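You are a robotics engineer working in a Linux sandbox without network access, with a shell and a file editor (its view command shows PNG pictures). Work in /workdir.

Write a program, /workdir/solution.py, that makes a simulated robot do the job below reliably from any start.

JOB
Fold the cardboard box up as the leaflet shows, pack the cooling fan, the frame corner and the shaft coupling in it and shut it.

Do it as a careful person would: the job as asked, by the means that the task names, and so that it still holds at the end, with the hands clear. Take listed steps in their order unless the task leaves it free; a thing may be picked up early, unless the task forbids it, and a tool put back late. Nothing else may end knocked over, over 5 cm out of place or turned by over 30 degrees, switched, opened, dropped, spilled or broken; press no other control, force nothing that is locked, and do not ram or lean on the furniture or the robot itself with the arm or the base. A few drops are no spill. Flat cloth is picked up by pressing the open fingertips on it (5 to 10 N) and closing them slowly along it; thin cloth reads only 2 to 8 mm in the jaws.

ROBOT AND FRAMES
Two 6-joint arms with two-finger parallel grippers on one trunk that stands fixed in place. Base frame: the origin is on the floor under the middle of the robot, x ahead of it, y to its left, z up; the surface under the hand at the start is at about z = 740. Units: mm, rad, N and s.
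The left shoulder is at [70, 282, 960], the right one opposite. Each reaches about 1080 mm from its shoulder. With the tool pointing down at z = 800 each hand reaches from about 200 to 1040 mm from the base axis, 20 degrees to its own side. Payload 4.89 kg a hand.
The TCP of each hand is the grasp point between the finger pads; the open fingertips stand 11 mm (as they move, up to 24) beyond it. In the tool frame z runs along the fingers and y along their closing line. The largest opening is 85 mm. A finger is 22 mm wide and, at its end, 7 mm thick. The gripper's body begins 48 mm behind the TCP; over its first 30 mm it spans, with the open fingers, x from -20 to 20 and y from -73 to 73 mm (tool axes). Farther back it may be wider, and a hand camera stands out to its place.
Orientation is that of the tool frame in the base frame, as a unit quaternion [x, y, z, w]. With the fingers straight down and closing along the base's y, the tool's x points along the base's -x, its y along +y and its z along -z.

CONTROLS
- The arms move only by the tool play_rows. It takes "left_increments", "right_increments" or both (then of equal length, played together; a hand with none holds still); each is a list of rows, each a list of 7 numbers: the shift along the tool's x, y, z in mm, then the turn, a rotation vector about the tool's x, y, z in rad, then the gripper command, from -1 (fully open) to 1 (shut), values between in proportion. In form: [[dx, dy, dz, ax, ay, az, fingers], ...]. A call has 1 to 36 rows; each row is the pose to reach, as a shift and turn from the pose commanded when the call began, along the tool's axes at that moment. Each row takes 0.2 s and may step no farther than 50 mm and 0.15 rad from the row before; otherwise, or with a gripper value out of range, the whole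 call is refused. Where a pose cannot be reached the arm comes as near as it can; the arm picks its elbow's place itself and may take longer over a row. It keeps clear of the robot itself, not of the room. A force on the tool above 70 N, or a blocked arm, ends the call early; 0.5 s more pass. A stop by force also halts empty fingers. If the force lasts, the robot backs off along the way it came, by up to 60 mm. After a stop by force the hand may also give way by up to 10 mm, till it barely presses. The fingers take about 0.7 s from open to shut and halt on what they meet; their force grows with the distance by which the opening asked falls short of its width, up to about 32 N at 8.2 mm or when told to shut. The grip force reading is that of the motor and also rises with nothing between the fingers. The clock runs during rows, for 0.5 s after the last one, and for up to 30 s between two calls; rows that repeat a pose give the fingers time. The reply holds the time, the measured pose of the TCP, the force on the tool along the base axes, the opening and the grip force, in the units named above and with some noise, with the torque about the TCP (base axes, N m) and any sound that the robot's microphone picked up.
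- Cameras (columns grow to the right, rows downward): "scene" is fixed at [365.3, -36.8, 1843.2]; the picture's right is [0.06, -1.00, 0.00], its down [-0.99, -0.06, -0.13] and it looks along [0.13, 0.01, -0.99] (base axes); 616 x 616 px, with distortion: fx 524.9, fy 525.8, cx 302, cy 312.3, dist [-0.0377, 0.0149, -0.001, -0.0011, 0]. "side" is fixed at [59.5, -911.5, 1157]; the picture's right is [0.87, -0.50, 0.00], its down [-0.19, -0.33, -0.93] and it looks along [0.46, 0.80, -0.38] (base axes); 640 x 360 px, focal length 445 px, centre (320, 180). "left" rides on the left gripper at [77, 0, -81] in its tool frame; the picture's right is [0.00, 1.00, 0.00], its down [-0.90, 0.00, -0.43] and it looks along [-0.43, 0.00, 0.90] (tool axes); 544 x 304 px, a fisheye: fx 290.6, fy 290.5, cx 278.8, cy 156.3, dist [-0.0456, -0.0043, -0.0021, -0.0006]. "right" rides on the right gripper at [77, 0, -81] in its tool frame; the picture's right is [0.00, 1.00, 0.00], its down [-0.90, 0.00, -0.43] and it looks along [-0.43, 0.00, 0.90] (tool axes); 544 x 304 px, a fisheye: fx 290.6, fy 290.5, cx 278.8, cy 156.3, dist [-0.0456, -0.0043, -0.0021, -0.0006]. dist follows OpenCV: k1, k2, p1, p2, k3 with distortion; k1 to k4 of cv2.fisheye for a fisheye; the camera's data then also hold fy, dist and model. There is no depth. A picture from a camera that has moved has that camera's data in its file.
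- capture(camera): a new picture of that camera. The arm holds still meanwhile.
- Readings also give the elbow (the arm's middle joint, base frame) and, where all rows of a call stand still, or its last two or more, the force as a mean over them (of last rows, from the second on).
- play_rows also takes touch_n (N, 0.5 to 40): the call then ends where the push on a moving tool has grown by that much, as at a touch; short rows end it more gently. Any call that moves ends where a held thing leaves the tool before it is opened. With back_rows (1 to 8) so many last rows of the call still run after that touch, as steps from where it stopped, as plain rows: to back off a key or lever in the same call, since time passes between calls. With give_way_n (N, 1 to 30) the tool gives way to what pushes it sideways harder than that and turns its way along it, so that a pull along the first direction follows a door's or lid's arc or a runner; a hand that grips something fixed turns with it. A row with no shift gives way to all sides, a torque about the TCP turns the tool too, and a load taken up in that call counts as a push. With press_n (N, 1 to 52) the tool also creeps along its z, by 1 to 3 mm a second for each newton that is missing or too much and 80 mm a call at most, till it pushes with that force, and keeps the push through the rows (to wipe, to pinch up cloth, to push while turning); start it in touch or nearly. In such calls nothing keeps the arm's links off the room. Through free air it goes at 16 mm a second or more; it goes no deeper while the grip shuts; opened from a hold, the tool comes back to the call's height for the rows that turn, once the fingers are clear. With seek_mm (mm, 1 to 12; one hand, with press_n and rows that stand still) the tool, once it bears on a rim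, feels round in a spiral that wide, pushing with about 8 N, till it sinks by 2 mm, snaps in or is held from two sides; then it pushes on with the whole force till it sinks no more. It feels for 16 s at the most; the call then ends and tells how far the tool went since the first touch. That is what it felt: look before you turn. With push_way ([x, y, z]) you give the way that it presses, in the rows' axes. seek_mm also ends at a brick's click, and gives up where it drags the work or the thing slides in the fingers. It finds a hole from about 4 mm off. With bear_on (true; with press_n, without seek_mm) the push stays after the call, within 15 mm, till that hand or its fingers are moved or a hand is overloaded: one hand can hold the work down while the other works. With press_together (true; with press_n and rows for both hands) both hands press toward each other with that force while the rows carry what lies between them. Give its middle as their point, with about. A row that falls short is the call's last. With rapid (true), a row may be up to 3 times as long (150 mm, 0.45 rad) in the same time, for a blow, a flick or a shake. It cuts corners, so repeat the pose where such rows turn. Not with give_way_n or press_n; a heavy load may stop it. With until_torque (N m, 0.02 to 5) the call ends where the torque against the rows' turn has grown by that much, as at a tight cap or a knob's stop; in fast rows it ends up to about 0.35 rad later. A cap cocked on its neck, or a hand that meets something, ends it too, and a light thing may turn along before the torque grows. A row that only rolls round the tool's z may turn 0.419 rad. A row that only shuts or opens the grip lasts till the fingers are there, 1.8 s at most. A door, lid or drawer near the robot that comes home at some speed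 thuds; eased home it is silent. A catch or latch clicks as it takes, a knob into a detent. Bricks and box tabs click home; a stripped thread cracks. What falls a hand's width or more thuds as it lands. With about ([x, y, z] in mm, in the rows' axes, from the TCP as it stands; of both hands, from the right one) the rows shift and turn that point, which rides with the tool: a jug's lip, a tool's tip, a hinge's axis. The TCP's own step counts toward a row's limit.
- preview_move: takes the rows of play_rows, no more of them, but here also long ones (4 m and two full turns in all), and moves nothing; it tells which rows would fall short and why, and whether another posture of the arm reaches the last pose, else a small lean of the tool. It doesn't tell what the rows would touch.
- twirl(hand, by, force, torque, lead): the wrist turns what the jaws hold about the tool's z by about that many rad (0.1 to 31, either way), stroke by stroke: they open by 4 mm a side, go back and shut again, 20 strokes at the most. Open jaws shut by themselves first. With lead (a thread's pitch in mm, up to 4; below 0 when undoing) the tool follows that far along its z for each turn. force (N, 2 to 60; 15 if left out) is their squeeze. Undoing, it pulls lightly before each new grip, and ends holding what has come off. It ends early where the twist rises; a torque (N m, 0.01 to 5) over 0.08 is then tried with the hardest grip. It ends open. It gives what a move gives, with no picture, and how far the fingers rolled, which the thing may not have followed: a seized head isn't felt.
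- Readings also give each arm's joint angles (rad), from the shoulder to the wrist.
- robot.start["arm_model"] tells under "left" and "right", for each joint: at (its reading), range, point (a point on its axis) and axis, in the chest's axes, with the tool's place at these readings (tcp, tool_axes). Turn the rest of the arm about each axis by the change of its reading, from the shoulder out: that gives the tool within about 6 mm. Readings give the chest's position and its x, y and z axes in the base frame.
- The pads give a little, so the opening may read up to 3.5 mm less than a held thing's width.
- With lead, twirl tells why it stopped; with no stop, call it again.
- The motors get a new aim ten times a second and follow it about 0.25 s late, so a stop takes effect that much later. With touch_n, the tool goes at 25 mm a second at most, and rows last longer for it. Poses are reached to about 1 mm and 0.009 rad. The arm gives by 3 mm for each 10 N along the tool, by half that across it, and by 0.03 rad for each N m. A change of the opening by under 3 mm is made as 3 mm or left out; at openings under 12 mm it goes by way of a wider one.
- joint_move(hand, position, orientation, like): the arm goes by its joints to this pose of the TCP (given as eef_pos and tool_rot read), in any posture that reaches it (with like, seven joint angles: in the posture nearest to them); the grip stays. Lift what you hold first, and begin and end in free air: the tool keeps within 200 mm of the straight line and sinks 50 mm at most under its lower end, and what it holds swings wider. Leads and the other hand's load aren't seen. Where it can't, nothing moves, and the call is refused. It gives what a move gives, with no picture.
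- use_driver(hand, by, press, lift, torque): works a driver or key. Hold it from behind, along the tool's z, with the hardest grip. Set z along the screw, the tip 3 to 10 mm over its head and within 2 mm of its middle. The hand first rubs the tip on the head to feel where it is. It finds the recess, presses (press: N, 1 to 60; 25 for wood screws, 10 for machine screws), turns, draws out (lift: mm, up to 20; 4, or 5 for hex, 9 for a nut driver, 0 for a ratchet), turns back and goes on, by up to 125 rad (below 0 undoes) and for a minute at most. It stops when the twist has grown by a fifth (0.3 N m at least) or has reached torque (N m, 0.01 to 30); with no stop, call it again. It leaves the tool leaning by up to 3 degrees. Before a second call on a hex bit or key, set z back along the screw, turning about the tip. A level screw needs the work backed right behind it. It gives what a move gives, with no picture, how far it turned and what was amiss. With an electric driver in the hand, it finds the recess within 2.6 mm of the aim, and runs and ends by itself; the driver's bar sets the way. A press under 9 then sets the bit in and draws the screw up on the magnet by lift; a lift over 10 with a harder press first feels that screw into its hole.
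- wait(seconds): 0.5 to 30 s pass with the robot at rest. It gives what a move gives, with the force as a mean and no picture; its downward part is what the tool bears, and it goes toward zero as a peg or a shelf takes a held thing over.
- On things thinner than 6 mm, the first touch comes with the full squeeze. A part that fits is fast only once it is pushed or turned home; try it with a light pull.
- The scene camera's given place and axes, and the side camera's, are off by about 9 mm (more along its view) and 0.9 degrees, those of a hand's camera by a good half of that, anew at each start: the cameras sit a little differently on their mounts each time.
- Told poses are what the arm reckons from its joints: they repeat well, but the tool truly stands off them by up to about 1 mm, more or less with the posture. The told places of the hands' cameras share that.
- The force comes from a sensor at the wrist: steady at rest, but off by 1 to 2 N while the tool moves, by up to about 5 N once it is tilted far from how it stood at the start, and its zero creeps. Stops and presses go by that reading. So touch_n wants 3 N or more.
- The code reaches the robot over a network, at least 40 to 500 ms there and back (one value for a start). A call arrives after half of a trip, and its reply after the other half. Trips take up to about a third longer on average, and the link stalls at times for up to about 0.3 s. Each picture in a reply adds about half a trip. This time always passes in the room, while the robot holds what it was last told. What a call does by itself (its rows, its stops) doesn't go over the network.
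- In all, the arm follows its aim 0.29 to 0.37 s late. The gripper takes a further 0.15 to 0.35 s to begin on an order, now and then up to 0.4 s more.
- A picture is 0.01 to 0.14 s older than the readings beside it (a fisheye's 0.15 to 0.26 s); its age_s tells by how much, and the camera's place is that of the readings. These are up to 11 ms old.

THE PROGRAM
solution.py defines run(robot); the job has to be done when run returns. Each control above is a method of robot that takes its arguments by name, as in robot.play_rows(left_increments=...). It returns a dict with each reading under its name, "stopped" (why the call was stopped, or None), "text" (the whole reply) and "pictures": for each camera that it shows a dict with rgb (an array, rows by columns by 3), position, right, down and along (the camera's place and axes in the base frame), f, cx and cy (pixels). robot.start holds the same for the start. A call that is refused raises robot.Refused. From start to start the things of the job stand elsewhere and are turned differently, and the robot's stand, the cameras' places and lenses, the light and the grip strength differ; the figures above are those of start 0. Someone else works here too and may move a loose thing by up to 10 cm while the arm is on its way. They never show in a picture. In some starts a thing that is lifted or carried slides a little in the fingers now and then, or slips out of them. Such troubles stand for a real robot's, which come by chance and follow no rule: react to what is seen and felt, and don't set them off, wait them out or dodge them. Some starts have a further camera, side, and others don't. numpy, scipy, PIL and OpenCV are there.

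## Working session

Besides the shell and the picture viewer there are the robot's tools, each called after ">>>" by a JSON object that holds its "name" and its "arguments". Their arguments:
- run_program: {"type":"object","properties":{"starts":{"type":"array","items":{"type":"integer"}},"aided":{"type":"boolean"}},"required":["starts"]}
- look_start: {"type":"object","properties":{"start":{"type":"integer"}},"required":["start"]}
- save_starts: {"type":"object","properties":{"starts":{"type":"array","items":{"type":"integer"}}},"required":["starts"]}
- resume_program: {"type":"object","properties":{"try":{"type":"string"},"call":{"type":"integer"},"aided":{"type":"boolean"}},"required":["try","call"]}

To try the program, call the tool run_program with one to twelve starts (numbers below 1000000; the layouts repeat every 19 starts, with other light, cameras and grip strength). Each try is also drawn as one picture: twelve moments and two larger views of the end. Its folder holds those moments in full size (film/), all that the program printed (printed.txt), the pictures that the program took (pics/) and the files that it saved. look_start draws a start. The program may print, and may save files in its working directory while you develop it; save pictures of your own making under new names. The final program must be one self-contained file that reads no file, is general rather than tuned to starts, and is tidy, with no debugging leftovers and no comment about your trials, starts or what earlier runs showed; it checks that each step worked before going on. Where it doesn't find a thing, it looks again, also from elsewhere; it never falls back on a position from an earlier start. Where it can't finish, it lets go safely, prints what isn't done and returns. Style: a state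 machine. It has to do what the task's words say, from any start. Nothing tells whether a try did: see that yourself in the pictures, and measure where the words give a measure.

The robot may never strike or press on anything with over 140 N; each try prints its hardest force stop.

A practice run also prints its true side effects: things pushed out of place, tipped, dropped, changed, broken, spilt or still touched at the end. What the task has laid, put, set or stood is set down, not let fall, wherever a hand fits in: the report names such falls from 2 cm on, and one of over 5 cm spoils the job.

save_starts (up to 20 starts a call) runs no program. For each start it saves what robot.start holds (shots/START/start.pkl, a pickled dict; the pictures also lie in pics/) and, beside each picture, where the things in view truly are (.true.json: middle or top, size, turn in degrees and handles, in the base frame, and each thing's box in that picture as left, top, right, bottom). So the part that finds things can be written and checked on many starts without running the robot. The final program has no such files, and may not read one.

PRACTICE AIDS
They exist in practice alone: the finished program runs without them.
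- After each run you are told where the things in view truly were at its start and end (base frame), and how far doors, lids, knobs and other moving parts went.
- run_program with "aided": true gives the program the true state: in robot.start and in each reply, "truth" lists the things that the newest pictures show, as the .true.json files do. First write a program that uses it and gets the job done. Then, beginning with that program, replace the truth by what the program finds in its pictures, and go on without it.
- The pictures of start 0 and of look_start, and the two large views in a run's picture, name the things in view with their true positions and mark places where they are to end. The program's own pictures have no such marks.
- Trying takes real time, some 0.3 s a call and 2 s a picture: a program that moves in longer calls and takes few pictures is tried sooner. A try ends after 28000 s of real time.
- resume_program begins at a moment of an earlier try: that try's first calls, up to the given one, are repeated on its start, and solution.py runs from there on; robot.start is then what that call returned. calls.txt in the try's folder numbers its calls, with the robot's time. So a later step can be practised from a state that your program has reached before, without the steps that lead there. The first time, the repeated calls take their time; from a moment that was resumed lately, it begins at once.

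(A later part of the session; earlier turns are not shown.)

View /workdir/runs/062_start311/film.png

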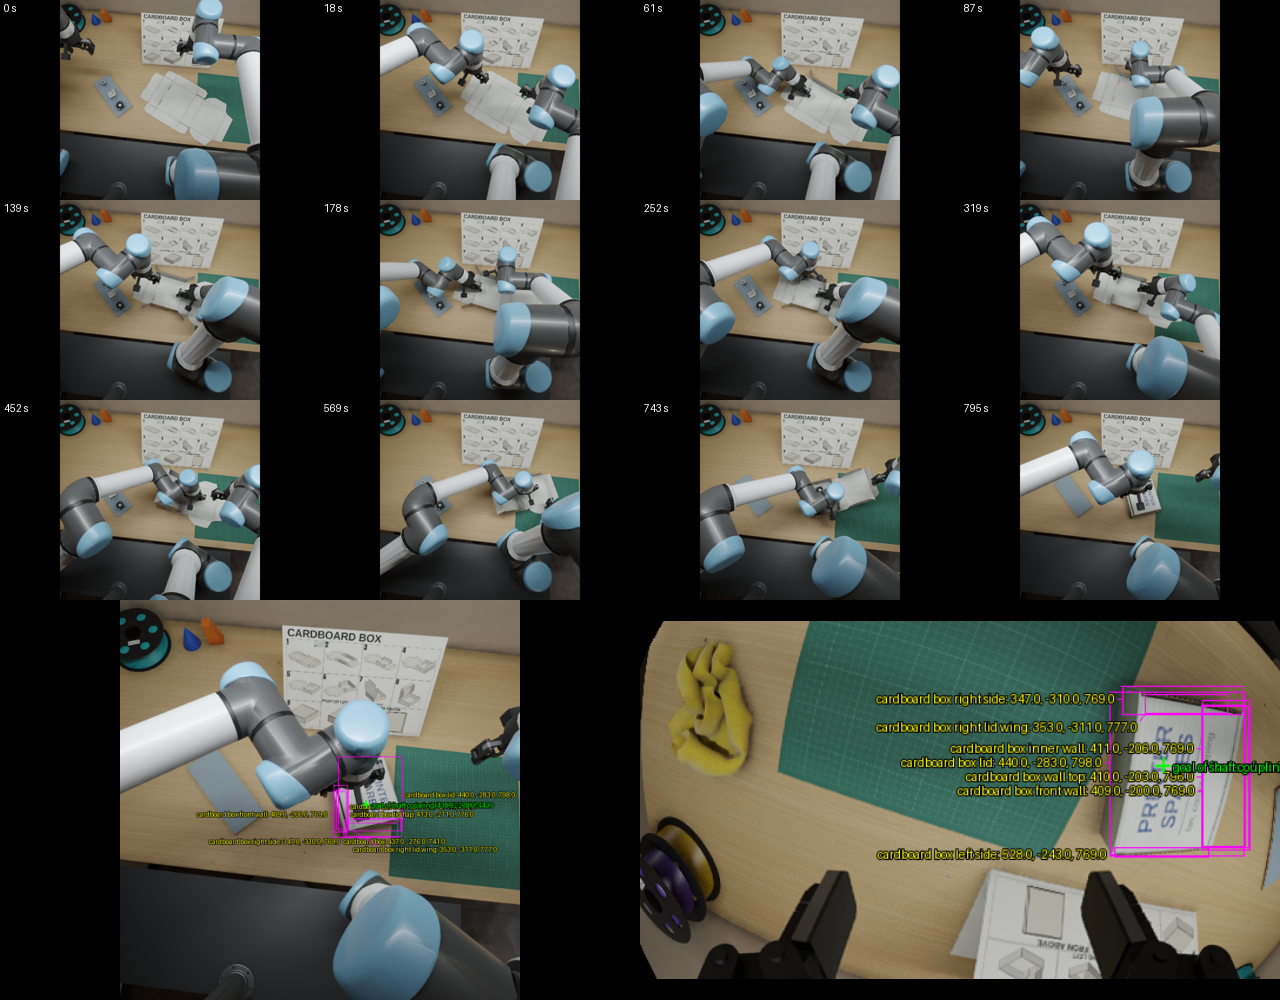

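>>> {"name": "run_program", "arguments": {"starts": [312,313,314,315,316,317,318,319,320,321,322,330]}}

```text
start 312: the program ran to its end; ended at 722 s after 297 calls; force stops 0; side effects: none; picture: runs/063_start312/film.png
truly, at the start (base frame, mm): cardboard box middle [431.0, -305.0, 741.0], turned -145.0 degrees; cooling fan middle [339.0, 105.0, 758.0], turned 86.0 degrees; cardboard box inside top [432.0, -306.0, 743.0], turned -145.0 degrees; frame corner middle [422.0, 89.0, 762.0], turned 72.0 degrees; shaft coupling middle [506.0, 74.0, 763.0], turned 80.0 degrees; cardboard box leaflet middle [797.0, -274.0, 873.0], turned -92.0 degrees; cardboard box left lid wing middle [647.0, -418.0, 741.0], turned to 0.0 degrees (shut 90.0, open 0.0); cardboard box left back ear middle [594.0, -323.0, 741.0], turned to 0.0 degrees (shut 90.0, open 0.0); cardboard box lid middle [552.0, -480.0, 741.0], turned to 0.0 degrees (shut 90.0, open 0.0); cardboard box back wall middle [493.0, -395.0, 741.0], turned to -0.0 degrees (shut 90.0, open 0.0); cardboard box left side middle [533.0, -234.0, 741.0], turned to 0.0 degrees (shut 90.0, open 0.0); cardboard box lid flap middle [609.0, -562.0, 741.0], turned to 0.0 degrees (shut 90.0, open 0.0); cardboard box right lid wing middle [461.0, -547.0, 741.0], turned to 0.0 degrees (shut 90.0, open 0.0); spares board middle [422.0, 89.0, 744.0], turned 80.0 degrees; trial print middle [980.0, 200.0, 785.0], turned -76.0 degrees; printed cone middle [960.0, 280.0, 775.0], turned -90.0 degrees
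truly, at the end (base frame, mm): cardboard box middle [500.0, -276.0, 741.0], turned -170.0 degrees; cooling fan middle [552.0, -270.0, 753.0], turned 100.0 degrees; cardboard box inside top [500.0, -278.0, 743.0], turned -170.0 degrees; frame corner middle [499.0, -267.0, 757.0], turned 99.0 degrees; shaft coupling middle [446.0, -288.0, 758.0], turned 89.0 degrees; cardboard box wall top middle [486.0, -198.0, 796.0], turned to 91.6 degrees (shut 90.0, open 0.0); cardboard box lid middle [501.0, -283.0, 796.0], turned to 92.4 degrees (shut 90.0, open 0.0); cardboard box lid flap middle [488.0, -207.0, 773.0], turned to 87.3 degrees (shut 90.0, open 0.0); cardboard box right front ear middle [420.0, -210.0, 769.0], turned to 89.6 degrees (shut 90.0, open 0.0); cardboard box front wall middle [485.0, -195.0, 769.0], turned to 89.5 degrees (shut 90.0, open 0.0); cardboard box inner wall middle [487.0, -202.0, 769.0], turned to 87.6 degrees (shut 90.0, open 0.0); cardboard box right lid wing middle [411.0, -295.0, 775.0], turned to 92.3 degrees (shut 90.0, open 0.0); cardboard box right side middle [404.0, -293.0, 769.0], turned to 89.5 degrees (shut 90.0, open 0.0); cardboard box left front ear middle [552.0, -187.0, 769.0], turned to 89.6 degrees (shut 90.0, open 0.0); cardboard box left lid wing middle [590.0, -264.0, 775.0], turned to 92.9 degrees (shut 90.0, open 0.0); cardboard box left side middle [595.0, -259.0, 769.0], turned to 89.7 degrees (shut 90.0, open 0.0)
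truly, parts that move: cardboard box left lid wing turns from 90 (shut) to 0 (open) degrees: 0 at the start, 0 to 93.9 on the way, 92.9 at the end; cardboard box left back ear turns from 90 (shut) to 0 (open) degrees: 0 at the start, -56.2 to 156.7 on the way, 89.5 at the end; cardboard box lid turns from 90 (shut) to 0 (open) degrees: 0 at the start, -1.2 to 92.4 on the way, 92.4 at the end; cardboard box back wall turns from 90 (shut) to 0 (open) degrees: -0 at the start, -0.3 to 90.5 on the way, 87.7 at the end; cardboard box left side turns from 90 (shut) to 0 (open) degrees: 0 at the start, 0 to 152.4 on the way, 89.7 at the end; cardboard box lid flap turns from 90 (shut) to 0 (open) degrees: 0 at the start, 0 to 103.1 on the way, 87.3 at the end; cardboard box right lid wing turns from 90 (shut) to 0 (open) degrees: 0 at the start, 0 to 93.3 on the way, 92.3 at the end; cardboard box front wall turns from 90 (shut) to 0 (open) degrees: -0 at the start, -0 to 90.5 on the way, 89.5 at the end
The box is folded, packed and shut.

start 313: the program ran to its end; ended at 716 s after 306 calls; force stops 0; side effects: none; picture: runs/063_start313/film.png
truly, at the start (base frame, mm): cardboard box middle [420.0, -55.0, 741.0], turned -179.0 degrees; cooling fan middle [543.0, 267.0, 758.0], turned -118.0 degrees; cardboard box inside top [420.0, -57.0, 743.0], turned -179.0 degrees; frame corner middle [472.0, 315.0, 762.0], turned -132.0 degrees; shaft coupling middle [402.0, 363.0, 763.0], turned -124.0 degrees; spares board middle [472.0, 315.0, 744.0], turned -124.0 degrees; cardboard box leaflet middle [707.0, -160.0, 873.0], turned -89.0 degrees; cardboard box left side middle [544.0, -52.0, 741.0], turned to 0.0 degrees (shut 90.0, open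 0.0); cardboard box left back ear middle [547.0, -160.0, 741.0], turned to 0.0 degrees (shut 90.0, open 0.0); cardboard box left front ear middle [541.0, 56.0, 741.0], turned to -0.0 degrees (shut 90.0, open 0.0); cardboard box back wall middle [423.0, -164.0, 741.0], turned to -0.0 degrees (shut 90.0, open 0.0); cardboard box left lid wing middle [539.0, -269.0, 741.0], turned to 0.0 degrees (shut 90.0, open 0.0); cardboard box front wall middle [417.0, 54.0, 741.0], turned to -0.0 degrees (shut 90.0, open 0.0); cardboard box lid middle [425.0, -268.0, 741.0], turned to 0.0 degrees (shut 90.0, open 0.0); cardboard box wall top middle [416.0, 85.0, 741.0], turned to -0.0 degrees (shut 90.0, open 0.0); cardboard box inner wall middle [415.0, 115.0, 741.0], turned to -0.0 degrees (shut 90.0, open 0.0)
truly, at the end (base frame, mm): cardboard box middle [441.0, 66.0, 741.0], turned 179.0 degrees; cooling fan middle [493.0, 62.0, 753.0], turned -92.0 degrees; cardboard box inside top [441.0, 64.0, 743.0], turned 179.0 degrees; frame corner middle [436.0, 44.0, 757.0], turned -92.0 degrees; shaft coupling middle [387.0, 64.0, 758.0], turned -125.0 degrees; cardboard box wall top middle [442.0, 144.0, 797.0], turned to 89.4 degrees (shut 90.0, open 0.0); cardboard box lid middle [441.0, 59.0, 798.0], turned to 91.3 degrees (shut 90.0, open 0.0); cardboard box lid flap middle [442.0, 136.0, 776.0], turned to 88.4 degrees (shut 90.0, open 0.0); cardboard box right front ear middle [375.0, 145.0, 769.0], turned to 89.6 degrees (shut 90.0, open 0.0); cardboard box inner wall middle [442.0, 141.0, 770.0], turned to 89.9 degrees (shut 90.0, open 0.0); cardboard box front wall middle [442.0, 148.0, 769.0], turned to 89.5 degrees (shut 90.0, open 0.0); cardboard box right lid wing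 middle [350.0, 64.0, 777.0], turned to 92.3 degrees (shut 90.0, open 0.0); cardboard box right side middle [344.0, 67.0, 769.0], turned to 89.5 degrees (shut 90.0, open 0.0); cardboard box left front ear middle [509.0, 144.0, 769.0], turned to 89.6 degrees (shut 90.0, open 0.0); cardboard box left lid wing middle [532.0, 61.0, 777.0], turned to 93.0 degrees (shut 90.0, open 0.0); cardboard box left side middle [538.0, 65.0, 769.0], turned to 89.7 degrees (shut 90.0, open 0.0)
truly, parts that move: cardboard box left side turns from 90 (shut) to 0 (open) degrees: 0 at the start, 0 to 153.5 on the way, 89.7 at the end; cardboard box left back ear turns from 90 (shut) to 0 (open) degrees: 0 at the start, -59.4 to 157.1 on the way, 89.5 at the end; cardboard box left front ear turns from 90 (shut) to 0 (open) degrees: -0 at the start, -59.5 to 157.1 on the way, 89.6 at the end; cardboard box back wall turns from 90 (shut) to 0 (open) degrees: -0 at the start, -0 to 90.5 on the way, 87.6 at the end; cardboard box left lid wing turns from 90 (shut) to 0 (open) degrees: 0 at the start, 0 to 93.9 on the way, 93 at the end; cardboard box front wall turns from 90 (shut) to 0 (open) degrees: -0 at the start, -0 to 90.5 on the way, 89.5 at the end; cardboard box lid turns from 90 (shut) to 0 (open) degrees: 0 at the start, -1.1 to 91.3 on the way, 91.3 at the end; cardboard box wall top turns from 90 (shut) to 0 (open) degrees: -0 at the start, -0 to 98.1 on the way, 89.4 at the end
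The box is folded, packed and shut.

start 314: the program ran to its end; ended at 732 s after 298 calls; force stops 0; side effects: none; picture: runs/063_start314/film.png
truly, at the start (base frame, mm): cardboard box middle [459.0, -273.0, 741.0], turned -158.0 degrees; cooling fan middle [399.0, 22.0, 758.0], turned 153.0 degrees; cardboard box inside top [460.0, -275.0, 743.0], turned -158.0 degrees; frame corner middle [446.0, 92.0, 762.0], turned 139.0 degrees; shaft coupling middle [493.0, 163.0, 763.0], turned 147.0 degrees; cardboard box back wall middle [501.0, -374.0, 741.0], turned to -0.0 degrees (shut 90.0, open 0.0); cardboard box lid middle [540.0, -471.0, 741.0], turned to 0.0 degrees (shut 90.0, open 0.0); spares board middle [446.0, 92.0, 744.0], turned 147.0 degrees; cardboard box left back ear middle [615.0, -326.0, 741.0], turned to 0.0 degrees (shut 90.0, open 0.0); cardboard box left lid wing middle [646.0, -431.0, 741.0], turned to 0.0 degrees (shut 90.0, open 0.0); cardboard box right back ear middle [385.0, -420.0, 741.0], turned to 0.0 degrees (shut 90.0, open 0.0); cardboard box right lid wing middle [437.0, -517.0, 741.0], turned to 0.0 degrees (shut 90.0, open 0.0); cardboard box left side middle [574.0, -226.0, 741.0], turned to 0.0 degrees (shut 90.0, open 0.0); cardboard box lid flap middle [578.0, -563.0, 741.0], turned to 0.0 degrees (shut 90.0, open 0.0); cardboard box right side middle [344.0, -320.0, 741.0], turned to 0.0 degrees (shut 90.0, open 0.0); cardboard box left front ear middle [533.0, -127.0, 741.0], turned to -0.0 degrees (shut 90.0, open 0.0)
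truly, at the end (base frame, mm): cardboard box middle [486.0, -277.0, 741.0], turned -170.0 degrees; cooling fan middle [539.0, -272.0, 753.0], turned 100.0 degrees; cardboard box inside top [487.0, -279.0, 743.0], turned -170.0 degrees; frame corner middle [487.0, -263.0, 757.0], turned 99.0 degrees; shaft coupling middle [435.0, -290.0, 758.0], turned 156.0 degrees; cardboard box wall top middle [472.0, -200.0, 797.0], turned to 86.4 degrees (shut 90.0, open 0.0); cardboard box lid middle [488.0, -284.0, 799.0], turned to 90.8 degrees (shut 90.0, open 0.0); cardboard box lid flap middle [474.0, -208.0, 778.0], turned to 88.8 degrees (shut 90.0, open 0.0); cardboard box right front ear middle [406.0, -212.0, 769.0], turned to 89.6 degrees (shut 90.0, open 0.0); cardboard box inner wall middle [473.0, -204.0, 770.0], turned to 92.9 degrees (shut 90.0, open 0.0); cardboard box front wall middle [472.0, -197.0, 769.0], turned to 89.5 degrees (shut 90.0, open 0.0); cardboard box right lid wing middle [397.0, -296.0, 778.0], turned to 92.3 degrees (shut 90.0, open 0.0); cardboard box right side middle [391.0, -294.0, 769.0], turned to 89.4 degrees (shut 90.0, open 0.0); cardboard box left front ear middle [539.0, -188.0, 769.0], turned to 89.6 degrees (shut 90.0, open 0.0); cardboard box left lid wing middle [576.0, -264.0, 778.0], turned to 93.1 degrees (shut 90.0, open 0.0); cardboard box left side middle [581.0, -260.0, 769.0], turned to 89.8 degrees (shut 90.0, open 0.0)
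truly, parts that move: cardboard box back wall turns from 90 (shut) to 0 (open) degrees: -0 at the start, -0.5 to 90.5 on the way, 87.6 at the end; cardboard box lid turns from 90 (shut) to 0 (open) degrees: 0 at the start, -1.3 to 90.8 on the way, 90.8 at the end; cardboard box left back ear turns from 90 (shut) to 0 (open) degrees: 0 at the start, -57.5 to 156.2 on the way, 89.5 at the end; cardboard box left lid wing turns from 90 (shut) to 0 (open) degrees: 0 at the start, 0 to 93.8 on the way, 93.1 at the end; cardboard box right back ear turns from 90 (shut) to 0 (open) degrees: 0 at the start, -54.6 to 156.6 on the way, 89.5 at the end; cardboard box right lid wing turns from 90 (shut) to 0 (open) degrees: 0 at the start, 0 to 93.2 on the way, 92.3 at the end; cardboard box left side turns from 90 (shut) to 0 (open) degrees: 0 at the start, 0 to 152.6 on the way, 89.8 at the end; cardboard box lid flap turns from 90 (shut) to 0 (open) degrees: 0 at the start, 0 to 108.1 on the way, 88.8 at the end
The box is folded, packed and shut.

start 315: the program ran to its end; ended at 789 s after 292 calls; force stops 0; side effects: none; picture: runs/063_start315/film.png
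truly, at the start (base frame, mm): cardboard box middle [382.0, -161.0, 741.0], turned -170.0 degrees; cooling fan middle [387.0, 141.0, 758.0], turned 77.0 degrees; cardboard box inside top [382.0, -163.0, 743.0], turned -170.0 degrees; frame corner middle [467.0, 113.0, 762.0], turned 63.0 degrees; shaft coupling middle [547.0, 85.0, 763.0], turned 71.0 degrees; cardboard box leaflet middle [739.0, -201.0, 873.0], turned -87.0 degrees; cardboard box left lid wing middle [530.0, -356.0, 741.0], turned to 0.0 degrees (shut 90.0, open 0.0); spares board middle [467.0, 113.0, 744.0], turned 71.0 degrees; trial print middle [930.0, 250.0, 785.0], turned -76.0 degrees; cardboard box left back ear middle [523.0, -247.0, 741.0], turned to 0.0 degrees (shut 90.0, open 0.0); cardboard box lid flap middle [435.0, -470.0, 741.0], turned to 0.0 degrees (shut 90.0, open 0.0); printed cone middle [910.0, 330.0, 775.0], turned -90.0 degrees; cardboard box lid middle [418.0, -372.0, 741.0], turned to 0.0 degrees (shut 90.0, open 0.0); cardboard box left front ear middle [486.0, -35.0, 741.0], turned to -0.0 degrees (shut 90.0, open 0.0); cardboard box back wall middle [401.0, -269.0, 741.0], turned to -0.0 degrees (shut 90.0, open 0.0); cardboard box left side middle [505.0, -141.0, 741.0], turned to 0.0 degrees (shut 90.0, open 0.0)
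truly, at the end (base frame, mm): cardboard box middle [477.0, -295.0, 741.0], turned -170.0 degrees; cooling fan middle [527.0, -291.0, 753.0], turned 99.0 degrees; cardboard box inside top [478.0, -297.0, 743.0], turned -170.0 degrees; frame corner middle [474.0, -281.0, 757.0], turned 99.0 degrees; shaft coupling middle [425.0, -307.0, 758.0], turned 80.0 degrees; cardboard box wall top middle [464.0, -218.0, 796.0], turned to 91.5 degrees (shut 90.0, open 0.0); cardboard box lid middle [478.0, -302.0, 797.0], turned to 91.9 degrees (shut 90.0, open 0.0); cardboard box lid flap middle [465.0, -226.0, 775.0], turned to 87.8 degrees (shut 90.0, open 0.0); cardboard box right front ear middle [398.0, -229.0, 769.0], turned to 89.6 degrees (shut 90.0, open 0.0); cardboard box front wall middle [463.0, -215.0, 769.0], turned to 89.5 degrees (shut 90.0, open 0.0); cardboard box inner wall middle [464.0, -222.0, 769.0], turned to 87.7 degrees (shut 90.0, open 0.0); cardboard box right lid wing middle [388.0, -314.0, 776.0], turned to 92.1 degrees (shut 90.0, open 0.0); cardboard box right side middle [382.0, -312.0, 769.0], turned to 89.7 degrees (shut 90.0, open 0.0); cardboard box left front ear middle [530.0, -207.0, 769.0], turned to 89.6 degrees (shut 90.0, open 0.0); cardboard box left lid wing middle [567.0, -283.0, 776.0], turned to 92.7 degrees (shut 90.0, open 0.0); cardboard box left side middle [572.0, -279.0, 769.0], turned to 90.0 degrees (shut 90.0, open 0.0)
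truly, parts that move: cardboard box left lid wing turns from 90 (shut) to 0 (open) degrees: 0 at the start, 0 to 93.8 on the way, 92.7 at the end; cardboard box left back ear turns from 90 (shut) to 0 (open) degrees: 0 at the start, -59.9 to 156.9 on the way, 89.5 at the end; cardboard box lid flap turns from 90 (shut) to 0 (open) degrees: 0 at the start, 0 to 104.2 on the way, 87.8 at the end; cardboard box lid turns from 90 (shut) to 0 (open) degrees: 0 at the start, -1 to 91.9 on the way, 91.9 at the end; cardboard box left front ear turns from 90 (shut) to 0 (open) degrees: -0 at the start, -60 to 157 on the way, 89.6 at the end; cardboard box back wall turns from 90 (shut) to 0 (open) degrees: -0 at the start, -0.1 to 90.4 on the way, 87.7 at the end; cardboard box left side turns from 90 (shut) to 0 (open) degrees: 0 at the start, 0 to 153.6 on the way, 90 at the end; cardboard box front wall turns from 90 (shut) to 0 (open) degrees: -0 at the start, -0 to 90.5 on the way, 89.5 at the end
The box is folded, packed and shut.

start 316: the program ran to its end; ended at 665 s after 278 calls; force stops 0; side effects: none; picture: runs/063_start316/film.png
truly, at the start (base frame, mm): cardboard box middle [397.0, -55.0, 741.0], turned 179.0 degrees; cooling fan middle [353.0, 381.0, 758.0], turned 21.0 degrees; cardboard box inside top [397.0, -57.0, 743.0], turned 179.0 degrees; frame corner middle [375.0, 299.0, 762.0], turned 7.0 degrees; shaft coupling middle [397.0, 216.0, 763.0], turned 15.0 degrees; cardboard box left side middle [522.0, -58.0, 741.0], turned to 0.0 degrees (shut 90.0, open 0.0); spares board middle [375.0, 299.0, 744.0], turned 15.0 degrees; cardboard box leaflet middle [778.0, -12.0, 873.0], turned -96.0 degrees; cardboard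 box left back ear middle [519.0, -166.0, 741.0], turned to 0.0 degrees (shut 90.0, open 0.0); cardboard box left front ear middle [524.0, 50.0, 741.0], turned to -0.0 degrees (shut 90.0, open 0.0); cardboard box back wall middle [395.0, -165.0, 741.0], turned to -0.0 degrees (shut 90.0, open 0.0); cardboard box left lid wing middle [506.0, -274.0, 741.0], turned to 0.0 degrees (shut 90.0, open 0.0); cardboard box front wall middle [400.0, 54.0, 741.0], turned to -0.0 degrees (shut 90.0, open 0.0); cardboard box wall top middle [400.0, 85.0, 741.0], turned to -0.0 degrees (shut 90.0, open 0.0); cardboard box lid middle [393.0, -268.0, 741.0], turned to 0.0 degrees (shut 90.0, open 0.0); cardboard box inner wall middle [401.0, 115.0, 741.0], turned to 0.0 degrees (shut 90.0, open 0.0)
truly, at the end (base frame, mm): cardboard box middle [523.0, -24.0, 741.0], turned 169.0 degrees; cooling fan middle [573.0, -37.0, 753.0], turned 79.0 degrees; cardboard box inside top [523.0, -25.0, 743.0], turned 169.0 degrees; frame corner middle [522.0, -10.0, 757.0], turned 78.0 degrees; shaft coupling middle [471.0, -16.0, 758.0], turned 4.0 degrees; cardboard box wall top middle [538.0, 54.0, 797.0], turned to 88.2 degrees (shut 90.0, open 0.0); cardboard box lid middle [522.0, -31.0, 798.0], turned to 91.4 degrees (shut 90.0, open 0.0); cardboard box lid flap middle [536.0, 45.0, 776.0], turned to 88.3 degrees (shut 90.0, open 0.0); cardboard box right front ear middle [472.0, 66.0, 769.0], turned to 89.6 degrees (shut 90.0, open 0.0); cardboard box inner wall middle [537.0, 50.0, 770.0], turned to 91.0 degrees (shut 90.0, open 0.0); cardboard box front wall middle [538.0, 57.0, 769.0], turned to 89.5 degrees (shut 90.0, open 0.0); cardboard box right lid wing middle [433.0, -10.0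, 777.0], turned to 92.1 degrees (shut 90.0, open 0.0); cardboard box right side middle [428.0, -6.0, 769.0], turned to 89.7 degrees (shut 90.0, open 0.0); cardboard box left front ear middle [604.0, 41.0, 769.0], turned to 89.6 degrees (shut 90.0, open 0.0); cardboard box left lid wing middle [612.0, -44.0, 777.0], turned to 92.8 degrees (shut 90.0, open 0.0); cardboard box left side middle [618.0, -42.0, 769.0], turned to 89.7 degrees (shut 90.0, open 0.0)
truly, parts that move: cardboard box left side turns from 90 (shut) to 0 (open) degrees: 0 at the start, 0 to 154.1 on the way, 89.7 at the end; cardboard box left back ear turns from 90 (shut) to 0 (open) degrees: 0 at the start, -61.3 to 156.6 on the way, 89.5 at the end; cardboard box left front ear turns from 90 (shut) to 0 (open) degrees: -0 at the start, -61.3 to 157.5 on the way, 89.6 at the end; cardboard box back wall turns from 90 (shut) to 0 (open) degrees: -0 at the start, -0 to 90.5 on the way, 87.6 at the end; cardboard box left lid wing turns from 90 (shut) to 0 (open) degrees: 0 at the start, 0 to 93.8 on the way, 92.8 at the end; cardboard box front wall turns from 90 (shut) to 0 (open) degrees: -0 at the start, -0 to 90.5 on the way, 89.5 at the end; cardboard box wall top turns from 90 (shut) to 0 (open) degrees: -0 at the start, -0 to 98 on the way, 88.2 at the end; cardboard box lid turns from 90 (shut) to 0 (open) degrees: 0 at the start, -1.2 to 91.4 on the way, 91.4 at the end
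The box is folded, packed and shut.

start 317: the program ran to its end; ended at 639 s after 274 calls; force stops 0; side effects: none; picture: runs/063_start317/film.png
truly, at the start (base frame, mm): cardboard box middle [512.0, -221.0, 741.0], turned -165.0 degrees; cooling fan middle [727.0, 126.0, 758.0], turned -74.0 degrees; cardboard box inside top [512.0, -222.0, 743.0], turned -165.0 degrees; frame corner middle [643.0, 111.0, 762.0], turned -88.0 degrees; shaft coupling middle [559.0, 96.0, 763.0], turned -80.0 degrees; cardboard box lid middle [568.0, -426.0, 741.0], turned to 0.0 degrees (shut 90.0, open 0.0); cardboard box back wall middle [541.0, -326.0, 741.0], turned to -0.0 degrees (shut 90.0, open 0.0); cardboard box left lid wing middle [678.0, -400.0, 741.0], turned to 0.0 degrees (shut 90.0, open 0.0); cardboard box left back ear middle [660.0, -292.0, 741.0], turned to 0.0 degrees (shut 90.0, open 0.0); cardboard box lid flap middle [594.0, -522.0, 741.0], turned to 0.0 degrees (shut 90.0, open 0.0); cardboard box right lid wing middle [460.0, -459.0, 741.0], turned to 0.0 degrees (shut 90.0, open 0.0); cardboard box left side middle [632.0, -188.0, 741.0], turned to 0.0 degrees (shut 90.0, open 0.0); cardboard box right back ear middle [421.0, -357.0, 741.0], turned to 0.0 degrees (shut 90.0, open 0.0); cardboard box leaflet middle [853.0, -261.0, 873.0], turned -72.0 degrees; spares board middle [643.0, 111.0, 744.0], turned -80.0 degrees; cardboard box right side middle [392.0, -253.0, 741.0], turned to 0.0 degrees (shut 90.0, open 0.0)
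truly, at the end (base frame, mm): cardboard box middle [557.0, -268.0, 741.0], turned 178.0 degrees; cooling fan middle [609.0, -275.0, 753.0], turned -91.0 degrees; cardboard box inside top [557.0, -270.0, 743.0], turned 178.0 degrees; frame corner middle [553.0, -290.0, 757.0], turned -93.0 degrees; shaft coupling middle [506.0, -270.0, 758.0], turned -82.0 degrees; cardboard box wall top middle [559.0, -190.0, 796.0], turned to 91.3 degrees (shut 90.0, open 0.0); cardboard box lid middle [557.0, -275.0, 798.0], turned to 91.3 degrees (shut 90.0, open 0.0); cardboard box lid flap middle [559.0, -198.0, 776.0], turned to 88.3 degrees (shut 90.0, open 0.0); cardboard box right front ear middle [492.0, -188.0, 769.0], turned to 89.6 degrees (shut 90.0, open 0.0); cardboard box front wall middle [559.0, -186.0, 769.0], turned to 89.5 degrees (shut 90.0, open 0.0); cardboard box inner wall middle [559.0, -193.0, 769.0], turned to 88.0 degrees (shut 90.0, open 0.0); cardboard box right lid wing middle [466.0, -269.0, 777.0], turned to 92.4 degrees (shut 90.0, open 0.0); cardboard box left front ear middle [626.0, -192.0, 769.0], turned to 89.6 degrees (shut 90.0, open 0.0); cardboard box right side middle [460.0, -265.0, 769.0], turned to 89.4 degrees (shut 90.0, open 0.0); cardboard box left lid wing middle [648.0, -274.0, 777.0], turned to 93.1 degrees (shut 90.0, open 0.0); cardboard box left side middle [653.0, -271.0, 769.0], turned to 90.0 degrees (shut 90.0, open 0.0)
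truly, parts that move: cardboard box lid turns from 90 (shut) to 0 (open) degrees: 0 at the start, -1 to 91.3 on the way, 91.3 at the end; cardboard box back wall turns from 90 (shut) to 0 (open) degrees: -0 at the start, -0 to 90.5 on the way, 87.6 at the end; cardboard box left lid wing turns from 90 (shut) to 0 (open) degrees: 0 at the start, 0 to 93.9 on the way, 93.1 at the end; cardboard box left back ear turns from 90 (shut) to 0 (open) degrees: 0 at the start, -54 to 156.5 on the way, 89.5 at the end; cardboard box lid flap turns from 90 (shut) to 0 (open) degrees: 0 at the start, 0 to 105 on the way, 88.3 at the end; cardboard box right lid wing turns from 90 (shut) to 0 (open) degrees: 0 at the start, 0 to 93.4 on the way, 92.4 at the end; cardboard box left side turns from 90 (shut) to 0 (open) degrees: 0 at the start, 0 to 151.6 on the way, 90 at the end; cardboard box right back ear turns from 90 (shut) to 0 (open) degrees: 0 at the start, -48.4 to 156.3 on the way, 89.5 at the end
The box is folded, packed and shut.

start 318: the program ran to its end; ended at 715 s after 298 calls; force stops 0; side effects: none; picture: runs/063_start318/film.png
truly, at the start (base frame, mm): cardboard box middle [480.0, -55.0, 741.0], turned -161.0 degrees; cooling fan middle [414.0, 257.0, 758.0], turned 141.0 degrees; cardboard box inside top [480.0, -57.0, 743.0], turned -161.0 degrees; frame corner middle [474.0, 318.0, 762.0], turned 127.0 degrees; shaft coupling middle [534.0, 378.0, 763.0], turned 135.0 degrees; cardboard box back wall middle [516.0, -158.0, 741.0], turned to -0.0 degrees (shut 90.0, open 0.0); cardboard box left back ear middle [632.0, -115.0, 741.0], turned to 0.0 degrees (shut 90.0, open 0.0); cardboard box left side middle [597.0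, -14.0, 741.0], turned to 0.0 degrees (shut 90.0, open 0.0); spares board middle [474.0, 318.0, 744.0], turned 135.0 degrees; cardboard box lid middle [551.0, -256.0, 741.0], turned to 0.0 degrees (shut 90.0, open 0.0); cardboard box left lid wing middle [658.0, -222.0, 741.0], turned to 0.0 degrees (shut 90.0, open 0.0); cardboard box front wall middle [443.0, 48.0, 741.0], turned to -0.0 degrees (shut 90.0, open 0.0); cardboard box left front ear middle [561.0, 87.0, 741.0], turned to -0.0 degrees (shut 90.0, open 0.0); cardboard box right back ear middle [398.0, -198.0, 741.0], turned to 0.0 degrees (shut 90.0, open 0.0); cardboard box leaflet middle [825.0, -157.0, 873.0], turned -96.0 degrees; cardboard box right side middle [362.0, -97.0, 741.0], turned to 0.0 degrees (shut 90.0, open 0.0)
truly, at the end (base frame, mm): cardboard box middle [536.0, -28.0, 741.0], turned 170.0 degrees; cooling fan middle [587.0, -42.0, 753.0], turned 80.0 degrees; cardboard box inside top [535.0, -29.0, 743.0], turned 170.0 degrees; frame corner middle [540.0, -17.0, 757.0], turned 79.0 degrees; shaft coupling middle [480.0, -23.0, 758.0], turned 124.0 degrees; cardboard box wall top middle [549.0, 50.0, 797.0], turned to 88.8 degrees (shut 90.0, open 0.0); cardboard box lid middle [534.0, -35.0, 798.0], turned to 91.0 degrees (shut 90.0, open 0.0); cardboard box lid flap middle [548.0, 42.0, 777.0], turned to 88.6 degrees (shut 90.0, open 0.0); cardboard box right front ear middle [483.0, 61.0, 769.0], turned to 89.6 degrees (shut 90.0, open 0.0); cardboard box inner wall middle [548.0, 46.0, 770.0], turned to 90.5 degrees (shut 90.0, open 0.0); cardboard box front wall middle [550.0, 53.0, 769.0], turned to 89.5 degrees (shut 90.0, open 0.0); cardboard box right lid wing middle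 [445.0, -15.0, 777.0], turned to 92.2 degrees (shut 90.0, open 0.0); cardboard box right side middle [440.0, -11.0, 769.0], turned to 89.6 degrees (shut 90.0, open 0.0); cardboard box left front ear middle [615.0, 38.0, 769.0], turned to 89.6 degrees (shut 90.0, open 0.0); cardboard box left lid wing middle [625.0, -46.0, 777.0], turned to 92.7 degrees (shut 90.0, open 0.0); cardboard box left side middle [631.0, -44.0, 769.0], turned to 89.6 degrees (shut 90.0, open 0.0)
truly, parts that move: cardboard box back wall turns from 90 (shut) to 0 (open) degrees: -0 at the start, -0 to 90.5 on the way, 87.6 at the end; cardboard box left back ear turns from 90 (shut) to 0 (open) degrees: 0 at the start, -58.1 to 157 on the way, 89.5 at the end; cardboard box left side turns from 90 (shut) to 0 (open) degrees: 0 at the start, 0 to 152.9 on the way, 89.6 at the end; cardboard box lid turns from 90 (shut) to 0 (open) degrees: 0 at the start, -1 to 91 on the way, 91 at the end; cardboard box left lid wing turns from 90 (shut) to 0 (open) degrees: 0 at the start, 0 to 93.8 on the way, 92.7 at the end; cardboard box front wall turns from 90 (shut) to 0 (open) degrees: -0 at the start, -0 to 90.5 on the way, 89.5 at the end; cardboard box left front ear turns from 90 (shut) to 0 (open) degrees: -0 at the start, -58.2 to 157.2 on the way, 89.6 at the end; cardboard box right back ear turns from 90 (shut) to 0 (open) degrees: 0 at the start, -53.6 to 158 on the way, 89.5 at the end
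NEAR_WING: the near wing panel stands at 13 degrees
The box is folded, packed and shut.

start 319: the program ran to its end; ended at 646 s after 275 calls; force stops 0; side effects: none; picture: runs/063_start319/film.png
truly, at the start (base frame, mm): cardboard box middle [428.0, -38.0, 741.0], turned -178.0 degrees; cooling fan middle [650.0, 244.0, 758.0], turned -102.0 degrees; cardboard box inside top [428.0, -40.0, 743.0], turned -178.0 degrees; frame corner middle [569.0, 271.0, 762.0], turned -116.0 degrees; shaft coupling middle [488.0, 298.0, 763.0], turned -108.0 degrees; cardboard box leaflet middle [836.0, -138.0, 873.0], turned -105.0 degrees; cardboard box left back ear middle [555.0, -142.0, 741.0], turned to 0.0 degrees (shut 90.0, open 0.0); cardboard box left lid wing middle [548.0, -251.0, 741.0], turned to 0.0 degrees (shut 90.0, open 0.0); cardboard box left side middle [552.0, -34.0, 741.0], turned to 0.0 degrees (shut 90.0, open 0.0); cardboard box back wall middle [432.0, -147.0, 741.0], turned to -0.0 degrees (shut 90.0, open 0.0); cardboard box lid middle [435.0, -251.0, 741.0], turned to 0.0 degrees (shut 90.0, open 0.0); cardboard box left front ear middle [549.0, 73.0, 741.0], turned to -0.0 degrees (shut 90.0, open 0.0); spares board middle [569.0, 271.0, 744.0], turned -108.0 degrees; cardboard box lid flap middle [438.0, -351.0, 741.0], turned to 0.0 degrees (shut 90.0, open 0.0); cardboard box front wall middle [425.0, 71.0, 741.0], turned to -0.0 degrees (shut 90.0, open 0.0); cardboard box wall top middle [424.0, 102.0, 741.0], turned to -0.0 degrees (shut 90.0, open 0.0)
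truly, at the end (base frame, mm): cardboard box middle [535.0, -42.0, 741.0], turned 171.0 degrees; cooling fan middle [583.0, -55.0, 753.0], turned -100.0 degrees; cardboard box inside top [534.0, -44.0, 743.0], turned 171.0 degrees; frame corner middle [528.0, -65.0, 757.0], turned -100.0 degrees; shaft coupling middle [482.0, -40.0, 758.0], turned -117.0 degrees; cardboard box wall top middle [547.0, 36.0, 796.0], turned to 92.6 degrees (shut 90.0, open 0.0); cardboard box lid middle [534.0, -49.0, 797.0], turned to 91.6 degrees (shut 90.0, open 0.0); cardboard box lid flap middle [546.0, 27.0, 775.0], turned to 88.1 degrees (shut 90.0, open 0.0); cardboard box right front ear middle [481.0, 46.0, 769.0], turned to 89.6 degrees (shut 90.0, open 0.0); cardboard box front wall middle [548.0, 39.0, 769.0], turned to 89.5 degrees (shut 90.0, open 0.0); cardboard box inner wall middle [547.0, 32.0, 769.0], turned to 86.7 degrees (shut 90.0, open 0.0); cardboard box right lid wing middle [444.0, -31.0, 776.0], turned to 92.4 degrees (shut 90.0, open 0.0); cardboard box left front ear middle [614.0, 25.0, 769.0], turned to 89.6 degrees (shut 90.0, open 0.0); cardboard box right side middle [439.0, -27.0, 769.0], turned to 89.6 degrees (shut 90.0, open 0.0); cardboard box left lid wing middle [624.0, -60.0, 776.0], turned to 92.6 degrees (shut 90.0, open 0.0); cardboard box left side middle [630.0, -57.0, 769.0], turned to 89.6 degrees (shut 90.0, open 0.0)
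truly, parts that move: cardboard box left back ear turns from 90 (shut) to 0 (open) degrees: 0 at the start, -53.8 to 157.1 on the way, 89.5 at the end; cardboard box left lid wing turns from 90 (shut) to 0 (open) degrees: 0 at the start, 0 to 93.8 on the way, 92.6 at the end; cardboard box left side turns from 90 (shut) to 0 (open) degrees: 0 at the start, 0 to 151.4 on the way, 89.6 at the end; cardboard box back wall turns from 90 (shut) to 0 (open) degrees: -0 at the start, -0.2 to 90.5 on the way, 87.6 at the end; cardboard box lid turns from 90 (shut) to 0 (open) degrees: 0 at the start, -1.5 to 91.6 on the way, 91.6 at the end; cardboard box left front ear turns from 90 (shut) to 0 (open) degrees: -0 at the start, -53.8 to 156.9 on the way, 89.6 at the end; cardboard box lid flap turns from 90 (shut) to 0 (open) degrees: 0 at the start, 0 to 102.8 on the way, 88.1 at the end; cardboard box front wall turns from 90 (shut) to 0 (open) degrees: -0 at the start, -0.1 to 90.5 on the way, 89.5 at the end
The box is folded, packed and shut.

start 320: the program ran to its end; ended at 780 s after 298 calls; force stops 0; side effects: none; picture: runs/063_start320/film.png
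truly, at the start (base frame, mm): cardboard box middle [405.0, -161.0, 741.0], turned 164.0 degrees; cooling fan middle [355.0, 280.0, 758.0], turned -19.0 degrees; cardboard box inside top [404.0, -163.0, 743.0], turned 164.0 degrees; frame corner middle [319.0, 203.0, 762.0], turned -33.0 degrees; shaft coupling middle [284.0, 126.0, 763.0], turned -25.0 degrees; cardboard box leaflet middle [707.0, -95.0, 873.0], turned -83.0 degrees; cardboard box left front ear middle [554.0, -93.0, 741.0], turned to -0.0 degrees (shut 90.0, open 0.0); cardboard box left side middle [524.0, -196.0, 741.0], turned to 0.0 degrees (shut 90.0, open 0.0); cardboard box front wall middle [435.0, -56.0, 741.0], turned to -0.0 degrees (shut 90.0, open 0.0); cardboard box wall top middle [444.0, -27.0, 741.0], turned to -0.0 degrees (shut 90.0, open 0.0); cardboard box left back ear middle [494.0, -299.0, 741.0], turned to 0.0 degrees (shut 90.0, open 0.0); cardboard box inner wall middle [453.0, 3.0, 741.0], turned to 0.0 degrees (shut 90.0, open 0.0); cardboard box back wall middle [374.0, -266.0, 741.0], turned to -0.0 degrees (shut 90.0, open 0.0); cardboard box right front ear middle [316.0, -23.0, 741.0], turned to -0.0 degrees (shut 90.0, open 0.0); cardboard box right side middle [286.0, -126.0, 741.0], turned to 0.0 degrees (shut 90.0, open 0.0); cardboard box left lid wing middle [453.0, -401.0, 741.0], turned to 0.0 degrees (shut 90.0, open 0.0)
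truly, at the end (base frame, mm): cardboard box middle [461.0, 42.0, 741.0], turned 180.0 degrees; cooling fan middle [514.0, 39.0, 753.0], turned -91.0 degrees; cardboard box inside top [461.0, 41.0, 743.0], turned 180.0 degrees; frame corner middle [458.0, 20.0, 757.0], turned -92.0 degrees; shaft coupling middle [409.0, 39.0, 758.0], turned -26.0 degrees; cardboard box wall top middle [462.0, 121.0, 797.0], turned to 87.1 degrees (shut 90.0, open 0.0); cardboard box lid middle [461.0, 35.0, 797.0], turned to 92.1 degrees (shut 90.0, open 0.0); cardboard box lid flap middle [461.0, 113.0, 774.0], turned to 87.6 degrees (shut 90.0, open 0.0); cardboard box right front ear middle [394.0, 121.0, 769.0], turned to 89.6 degrees (shut 90.0, open 0.0); cardboard box inner wall middle [461.0, 117.0, 770.0], turned to 92.2 degrees (shut 90.0, open 0.0); cardboard box front wall middle [462.0, 124.0, 769.0], turned to 89.5 degrees (shut 90.0, open 0.0); cardboard box right lid wing middle [370.0, 39.0, 776.0], turned to 92.3 degrees (shut 90.0, open 0.0); cardboard box right side middle [364.0, 43.0, 769.0], turned to 89.7 degrees (shut 90.0, open 0.0); cardboard box left front ear middle [529.0, 120.0, 769.0], turned to 89.6 degrees (shut 90.0, open 0.0); cardboard box left lid wing middle [552.0, 38.0, 776.0], turned to 92.8 degrees (shut 90.0, open 0.0); cardboard box left side middle [558.0, 42.0, 769.0], turned to 89.7 degrees (shut 90.0, open 0.0)
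truly, parts that move: cardboard box left front ear turns from 90 (shut) to 0 (open) degrees: -0 at the start, -61.7 to 157.2 on the way, 89.6 at the end; cardboard box left side turns from 90 (shut) to 0 (open) degrees: 0 at the start, 0 to 154.3 on the way, 89.7 at the end; cardboard box front wall turns from 90 (shut) to 0 (open) degrees: -0 at the start, -0 to 90.5 on the way, 89.5 at the end; cardboard box wall top turns from 90 (shut) to 0 (open) degrees: -0 at the start, -0 to 97.8 on the way, 87.1 at the end; cardboard box left back ear turns from 90 (shut) to 0 (open) degrees: 0 at the start, -61.7 to 157.1 on the way, 89.5 at the end; cardboard box inner wall turns from 90 (shut) to 0 (open) degrees: 0 at the start, 0 to 108.8 on the way, 92.2 at the end; cardboard box back wall turns from 90 (shut) to 0 (open) degrees: -0 at the start, -0.3 to 90.5 on the way, 87.7 at the end; cardboard box right front ear turns from 90 (shut) to 0 (open) degrees: -0 at the start, -53.2 to 157.6 on the way, 89.6 at the end
The box is folded, packed and shut.

start 321: the program ran to its end; ended at 683 s after 287 calls; force stops 0; side effects: none; picture: runs/063_start321/film.png
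truly, at the start (base frame, mm): cardboard box middle [534.0, -306.0, 741.0], turned 177.0 degrees; cooling fan middle [503.0, 206.0, 758.0], turned 71.0 degrees; cardboard box inside top [534.0, -307.0, 743.0], turned 177.0 degrees; frame corner middle [580.0, 171.0, 762.0], turned 57.0 degrees; shaft coupling middle [657.0, 135.0, 763.0], turned 65.0 degrees; cardboard box back wall middle [529.0, -415.0, 741.0], turned to -0.0 degrees (shut 90.0, open 0.0); spares board middle [580.0, 171.0, 744.0], turned 65.0 degrees; cardboard box right side middle [410.0, -300.0, 741.0], turned to 0.0 degrees (shut 90.0, open 0.0); cardboard box right back ear middle [405.0, -407.0, 741.0], turned to 0.0 degrees (shut 90.0, open 0.0); cardboard box front wall middle [539.0, -196.0, 741.0], turned to -0.0 degrees (shut 90.0, open 0.0); cardboard box left side middle [658.0, -311.0, 741.0], turned to 0.0 degrees (shut 90.0, open 0.0); cardboard box left back ear middle [653.0, -419.0, 741.0], turned to 0.0 degrees (shut 90.0, open 0.0); cardboard box lid middle [524.0, -519.0, 741.0], turned to 0.0 degrees (shut 90.0, open 0.0); cardboard box right front ear middle [415.0, -193.0, 741.0], turned to -0.0 degrees (shut 90.0, open 0.0); cardboard box wall top middle [541.0, -166.0, 741.0], turned to -0.0 degrees (shut 90.0, open 0.0); cardboard box right lid wing middle [411.0, -517.0, 741.0], turned to 0.0 degrees (shut 90.0, open 0.0)
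truly, at the end (base frame, mm): cardboard box middle [559.0, -255.0, 741.0], turned -179.0 degrees; cooling fan middle [610.0, -258.0, 753.0], turned 89.0 degrees; cardboard box inside top [559.0, -257.0, 743.0], turned -179.0 degrees; frame corner middle [559.0, -239.0, 757.0], turned 90.0 degrees; shaft coupling middle [506.0, -261.0, 758.0], turned 66.0 degrees; cardboard box wall top middle [558.0, -177.0, 797.0], turned to 89.5 degrees (shut 90.0, open 0.0); cardboard box lid middle [559.0, -262.0, 798.0], turned to 91.5 degrees (shut 90.0, open 0.0); cardboard box lid flap middle [558.0, -185.0, 776.0], turned to 88.2 degrees (shut 90.0, open 0.0); cardboard box right front ear middle [490.0, -178.0, 769.0], turned to 89.6 degrees (shut 90.0, open 0.0); cardboard box front wall middle [557.0, -173.0, 769.0], turned to 89.5 degrees (shut 90.0, open 0.0); cardboard box inner wall middle [558.0, -181.0, 769.0], turned to 89.8 degrees (shut 90.0, open 0.0); cardboard box right lid wing middle [468.0, -260.0, 776.0], turned to 92.2 degrees (shut 90.0, open 0.0); cardboard box right side middle [462.0, -257.0, 769.0], turned to 89.5 degrees (shut 90.0, open 0.0); cardboard box left front ear middle [625.0, -176.0, 769.0], turned to 89.6 degrees (shut 90.0, open 0.0); cardboard box left lid wing middle [650.0, -257.0, 776.0], turned to 92.7 degrees (shut 90.0, open 0.0); cardboard box left side middle [656.0, -253.0, 769.0], turned to 89.3 degrees (shut 90.0, open 0.0)
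truly, parts that move: cardboard box back wall turns from 90 (shut) to 0 (open) degrees: -0 at the start, -0.1 to 90.5 on the way, 87.6 at the end; cardboard box right side turns from 90 (shut) to 0 (open) degrees: 0 at the start, 0 to 149 on the way, 89.5 at the end; cardboard box right back ear turns from 90 (shut) to 0 (open) degrees: 0 at the start, -46.5 to 156.9 on the way, 89.5 at the end; cardboard box front wall turns from 90 (shut) to 0 (open) degrees: -0 at the start, -0 to 90.5 on the way, 89.5 at the end; cardboard box left side turns from 90 (shut) to 0 (open) degrees: 0 at the start, 0 to 153 on the way, 89.3 at the end; cardboard box left back ear turns from 90 (shut) to 0 (open) degrees: 0 at the start, -58 to 155.8 on the way, 89.5 at the end; cardboard box lid turns from 90 (shut) to 0 (open) degrees: 0 at the start, -1.3 to 91.5 on the way, 91.5 at the end; cardboard box right front ear turns from 90 (shut) to 0 (open) degrees: -0 at the start, -46.5 to 157.2 on the way, 89.6 at the end
The box is folded, packed and shut.

start 322: the program ran to its end; ended at 797 s after 346 calls; force stops 1, the hardest at 71 N; side effects: none; picture: runs/063_start322/film.png
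truly, at the start (base frame, mm): cardboard box middle [412.0, -149.0, 741.0], turned -172.0 degrees; cooling fan middle [339.0, 156.0, 758.0], turned 108.0 degrees; cardboard box inside top [412.0, -151.0, 743.0], turned -172.0 degrees; frame corner middle [422.0, 173.0, 762.0], turned 94.0 degrees; shaft coupling middle [505.0, 190.0, 763.0], turned 102.0 degrees; cardboard box leaflet middle [682.0, -201.0, 873.0], turned -89.0 degrees; cardboard box left back ear middle [549.0, -238.0, 741.0], turned to 0.0 degrees (shut 90.0, open 0.0); cardboard box left lid wing middle [553.0, -348.0, 741.0], turned to 0.0 degrees (shut 90.0, open 0.0); cardboard box back wall middle [427.0, -257.0, 741.0], turned to -0.0 degrees (shut 90.0, open 0.0); cardboard box left side middle [535.0, -132.0, 741.0], turned to 0.0 degrees (shut 90.0, open 0.0); cardboard box lid middle [441.0, -360.0, 741.0], turned to 0.0 degrees (shut 90.0, open 0.0); cardboard box lid flap middle [454.0, -459.0, 741.0], turned to 0.0 degrees (shut 90.0, open 0.0); cardboard box left front ear middle [520.0, -25.0, 741.0], turned to -0.0 degrees (shut 90.0, open 0.0); cardboard box right back ear middle [303.0, -272.0, 741.0], turned to 0.0 degrees (shut 90.0, open 0.0); cardboard box right lid wing middle [329.0, -379.0, 741.0], turned to 0.0 degrees (shut 90.0, open 0.0); spares board middle [422.0, 173.0, 744.0], turned 102.0 degrees
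truly, at the end (base frame, mm): cardboard box middle [430.0, -278.0, 741.0], turned 180.0 degrees; cooling fan middle [480.0, -285.0, 753.0], turned 89.0 degrees; cardboard box inside top [430.0, -280.0, 743.0], turned 180.0 degrees; frame corner middle [432.0, -265.0, 757.0], turned 89.0 degrees; shaft coupling middle [378.0, -283.0, 758.0], turned 103.0 degrees; cardboard box wall top middle [430.0, -200.0, 797.0], turned to 88.4 degrees (shut 90.0, open 0.0); cardboard box lid middle [430.0, -285.0, 797.0], turned to 91.3 degrees (shut 90.0, open 0.0); cardboard box lid flap middle [430.0, -208.0, 775.0], turned to 88.4 degrees (shut 90.0, open 0.0); cardboard box right front ear middle [363.0, -199.0, 769.0], turned to 89.6 degrees (shut 90.0, open 0.0); cardboard box inner wall middle [430.0, -204.0, 770.0], turned to 90.9 degrees (shut 90.0, open 0.0); cardboard box front wall middle [430.0, -196.0, 769.0], turned to 89.5 degrees (shut 90.0, open 0.0); cardboard box right lid wing middle [338.0, -281.0, 776.0], turned to 91.9 degrees (shut 90.0, open 0.0); cardboard box left front ear middle [497.0, -200.0, 769.0], turned to 89.6 degrees (shut 90.0, open 0.0); cardboard box right side middle [333.0, -278.0, 769.0], turned to 89.2 degrees (shut 90.0, open 0.0); cardboard box left lid wing middle [521.0, -282.0, 776.0], turned to 92.7 degrees (shut 90.0, open 0.0); cardboard box left side middle [526.0, -279.0, 769.0], turned to 89.7 degrees (shut 90.0, open 0.0)
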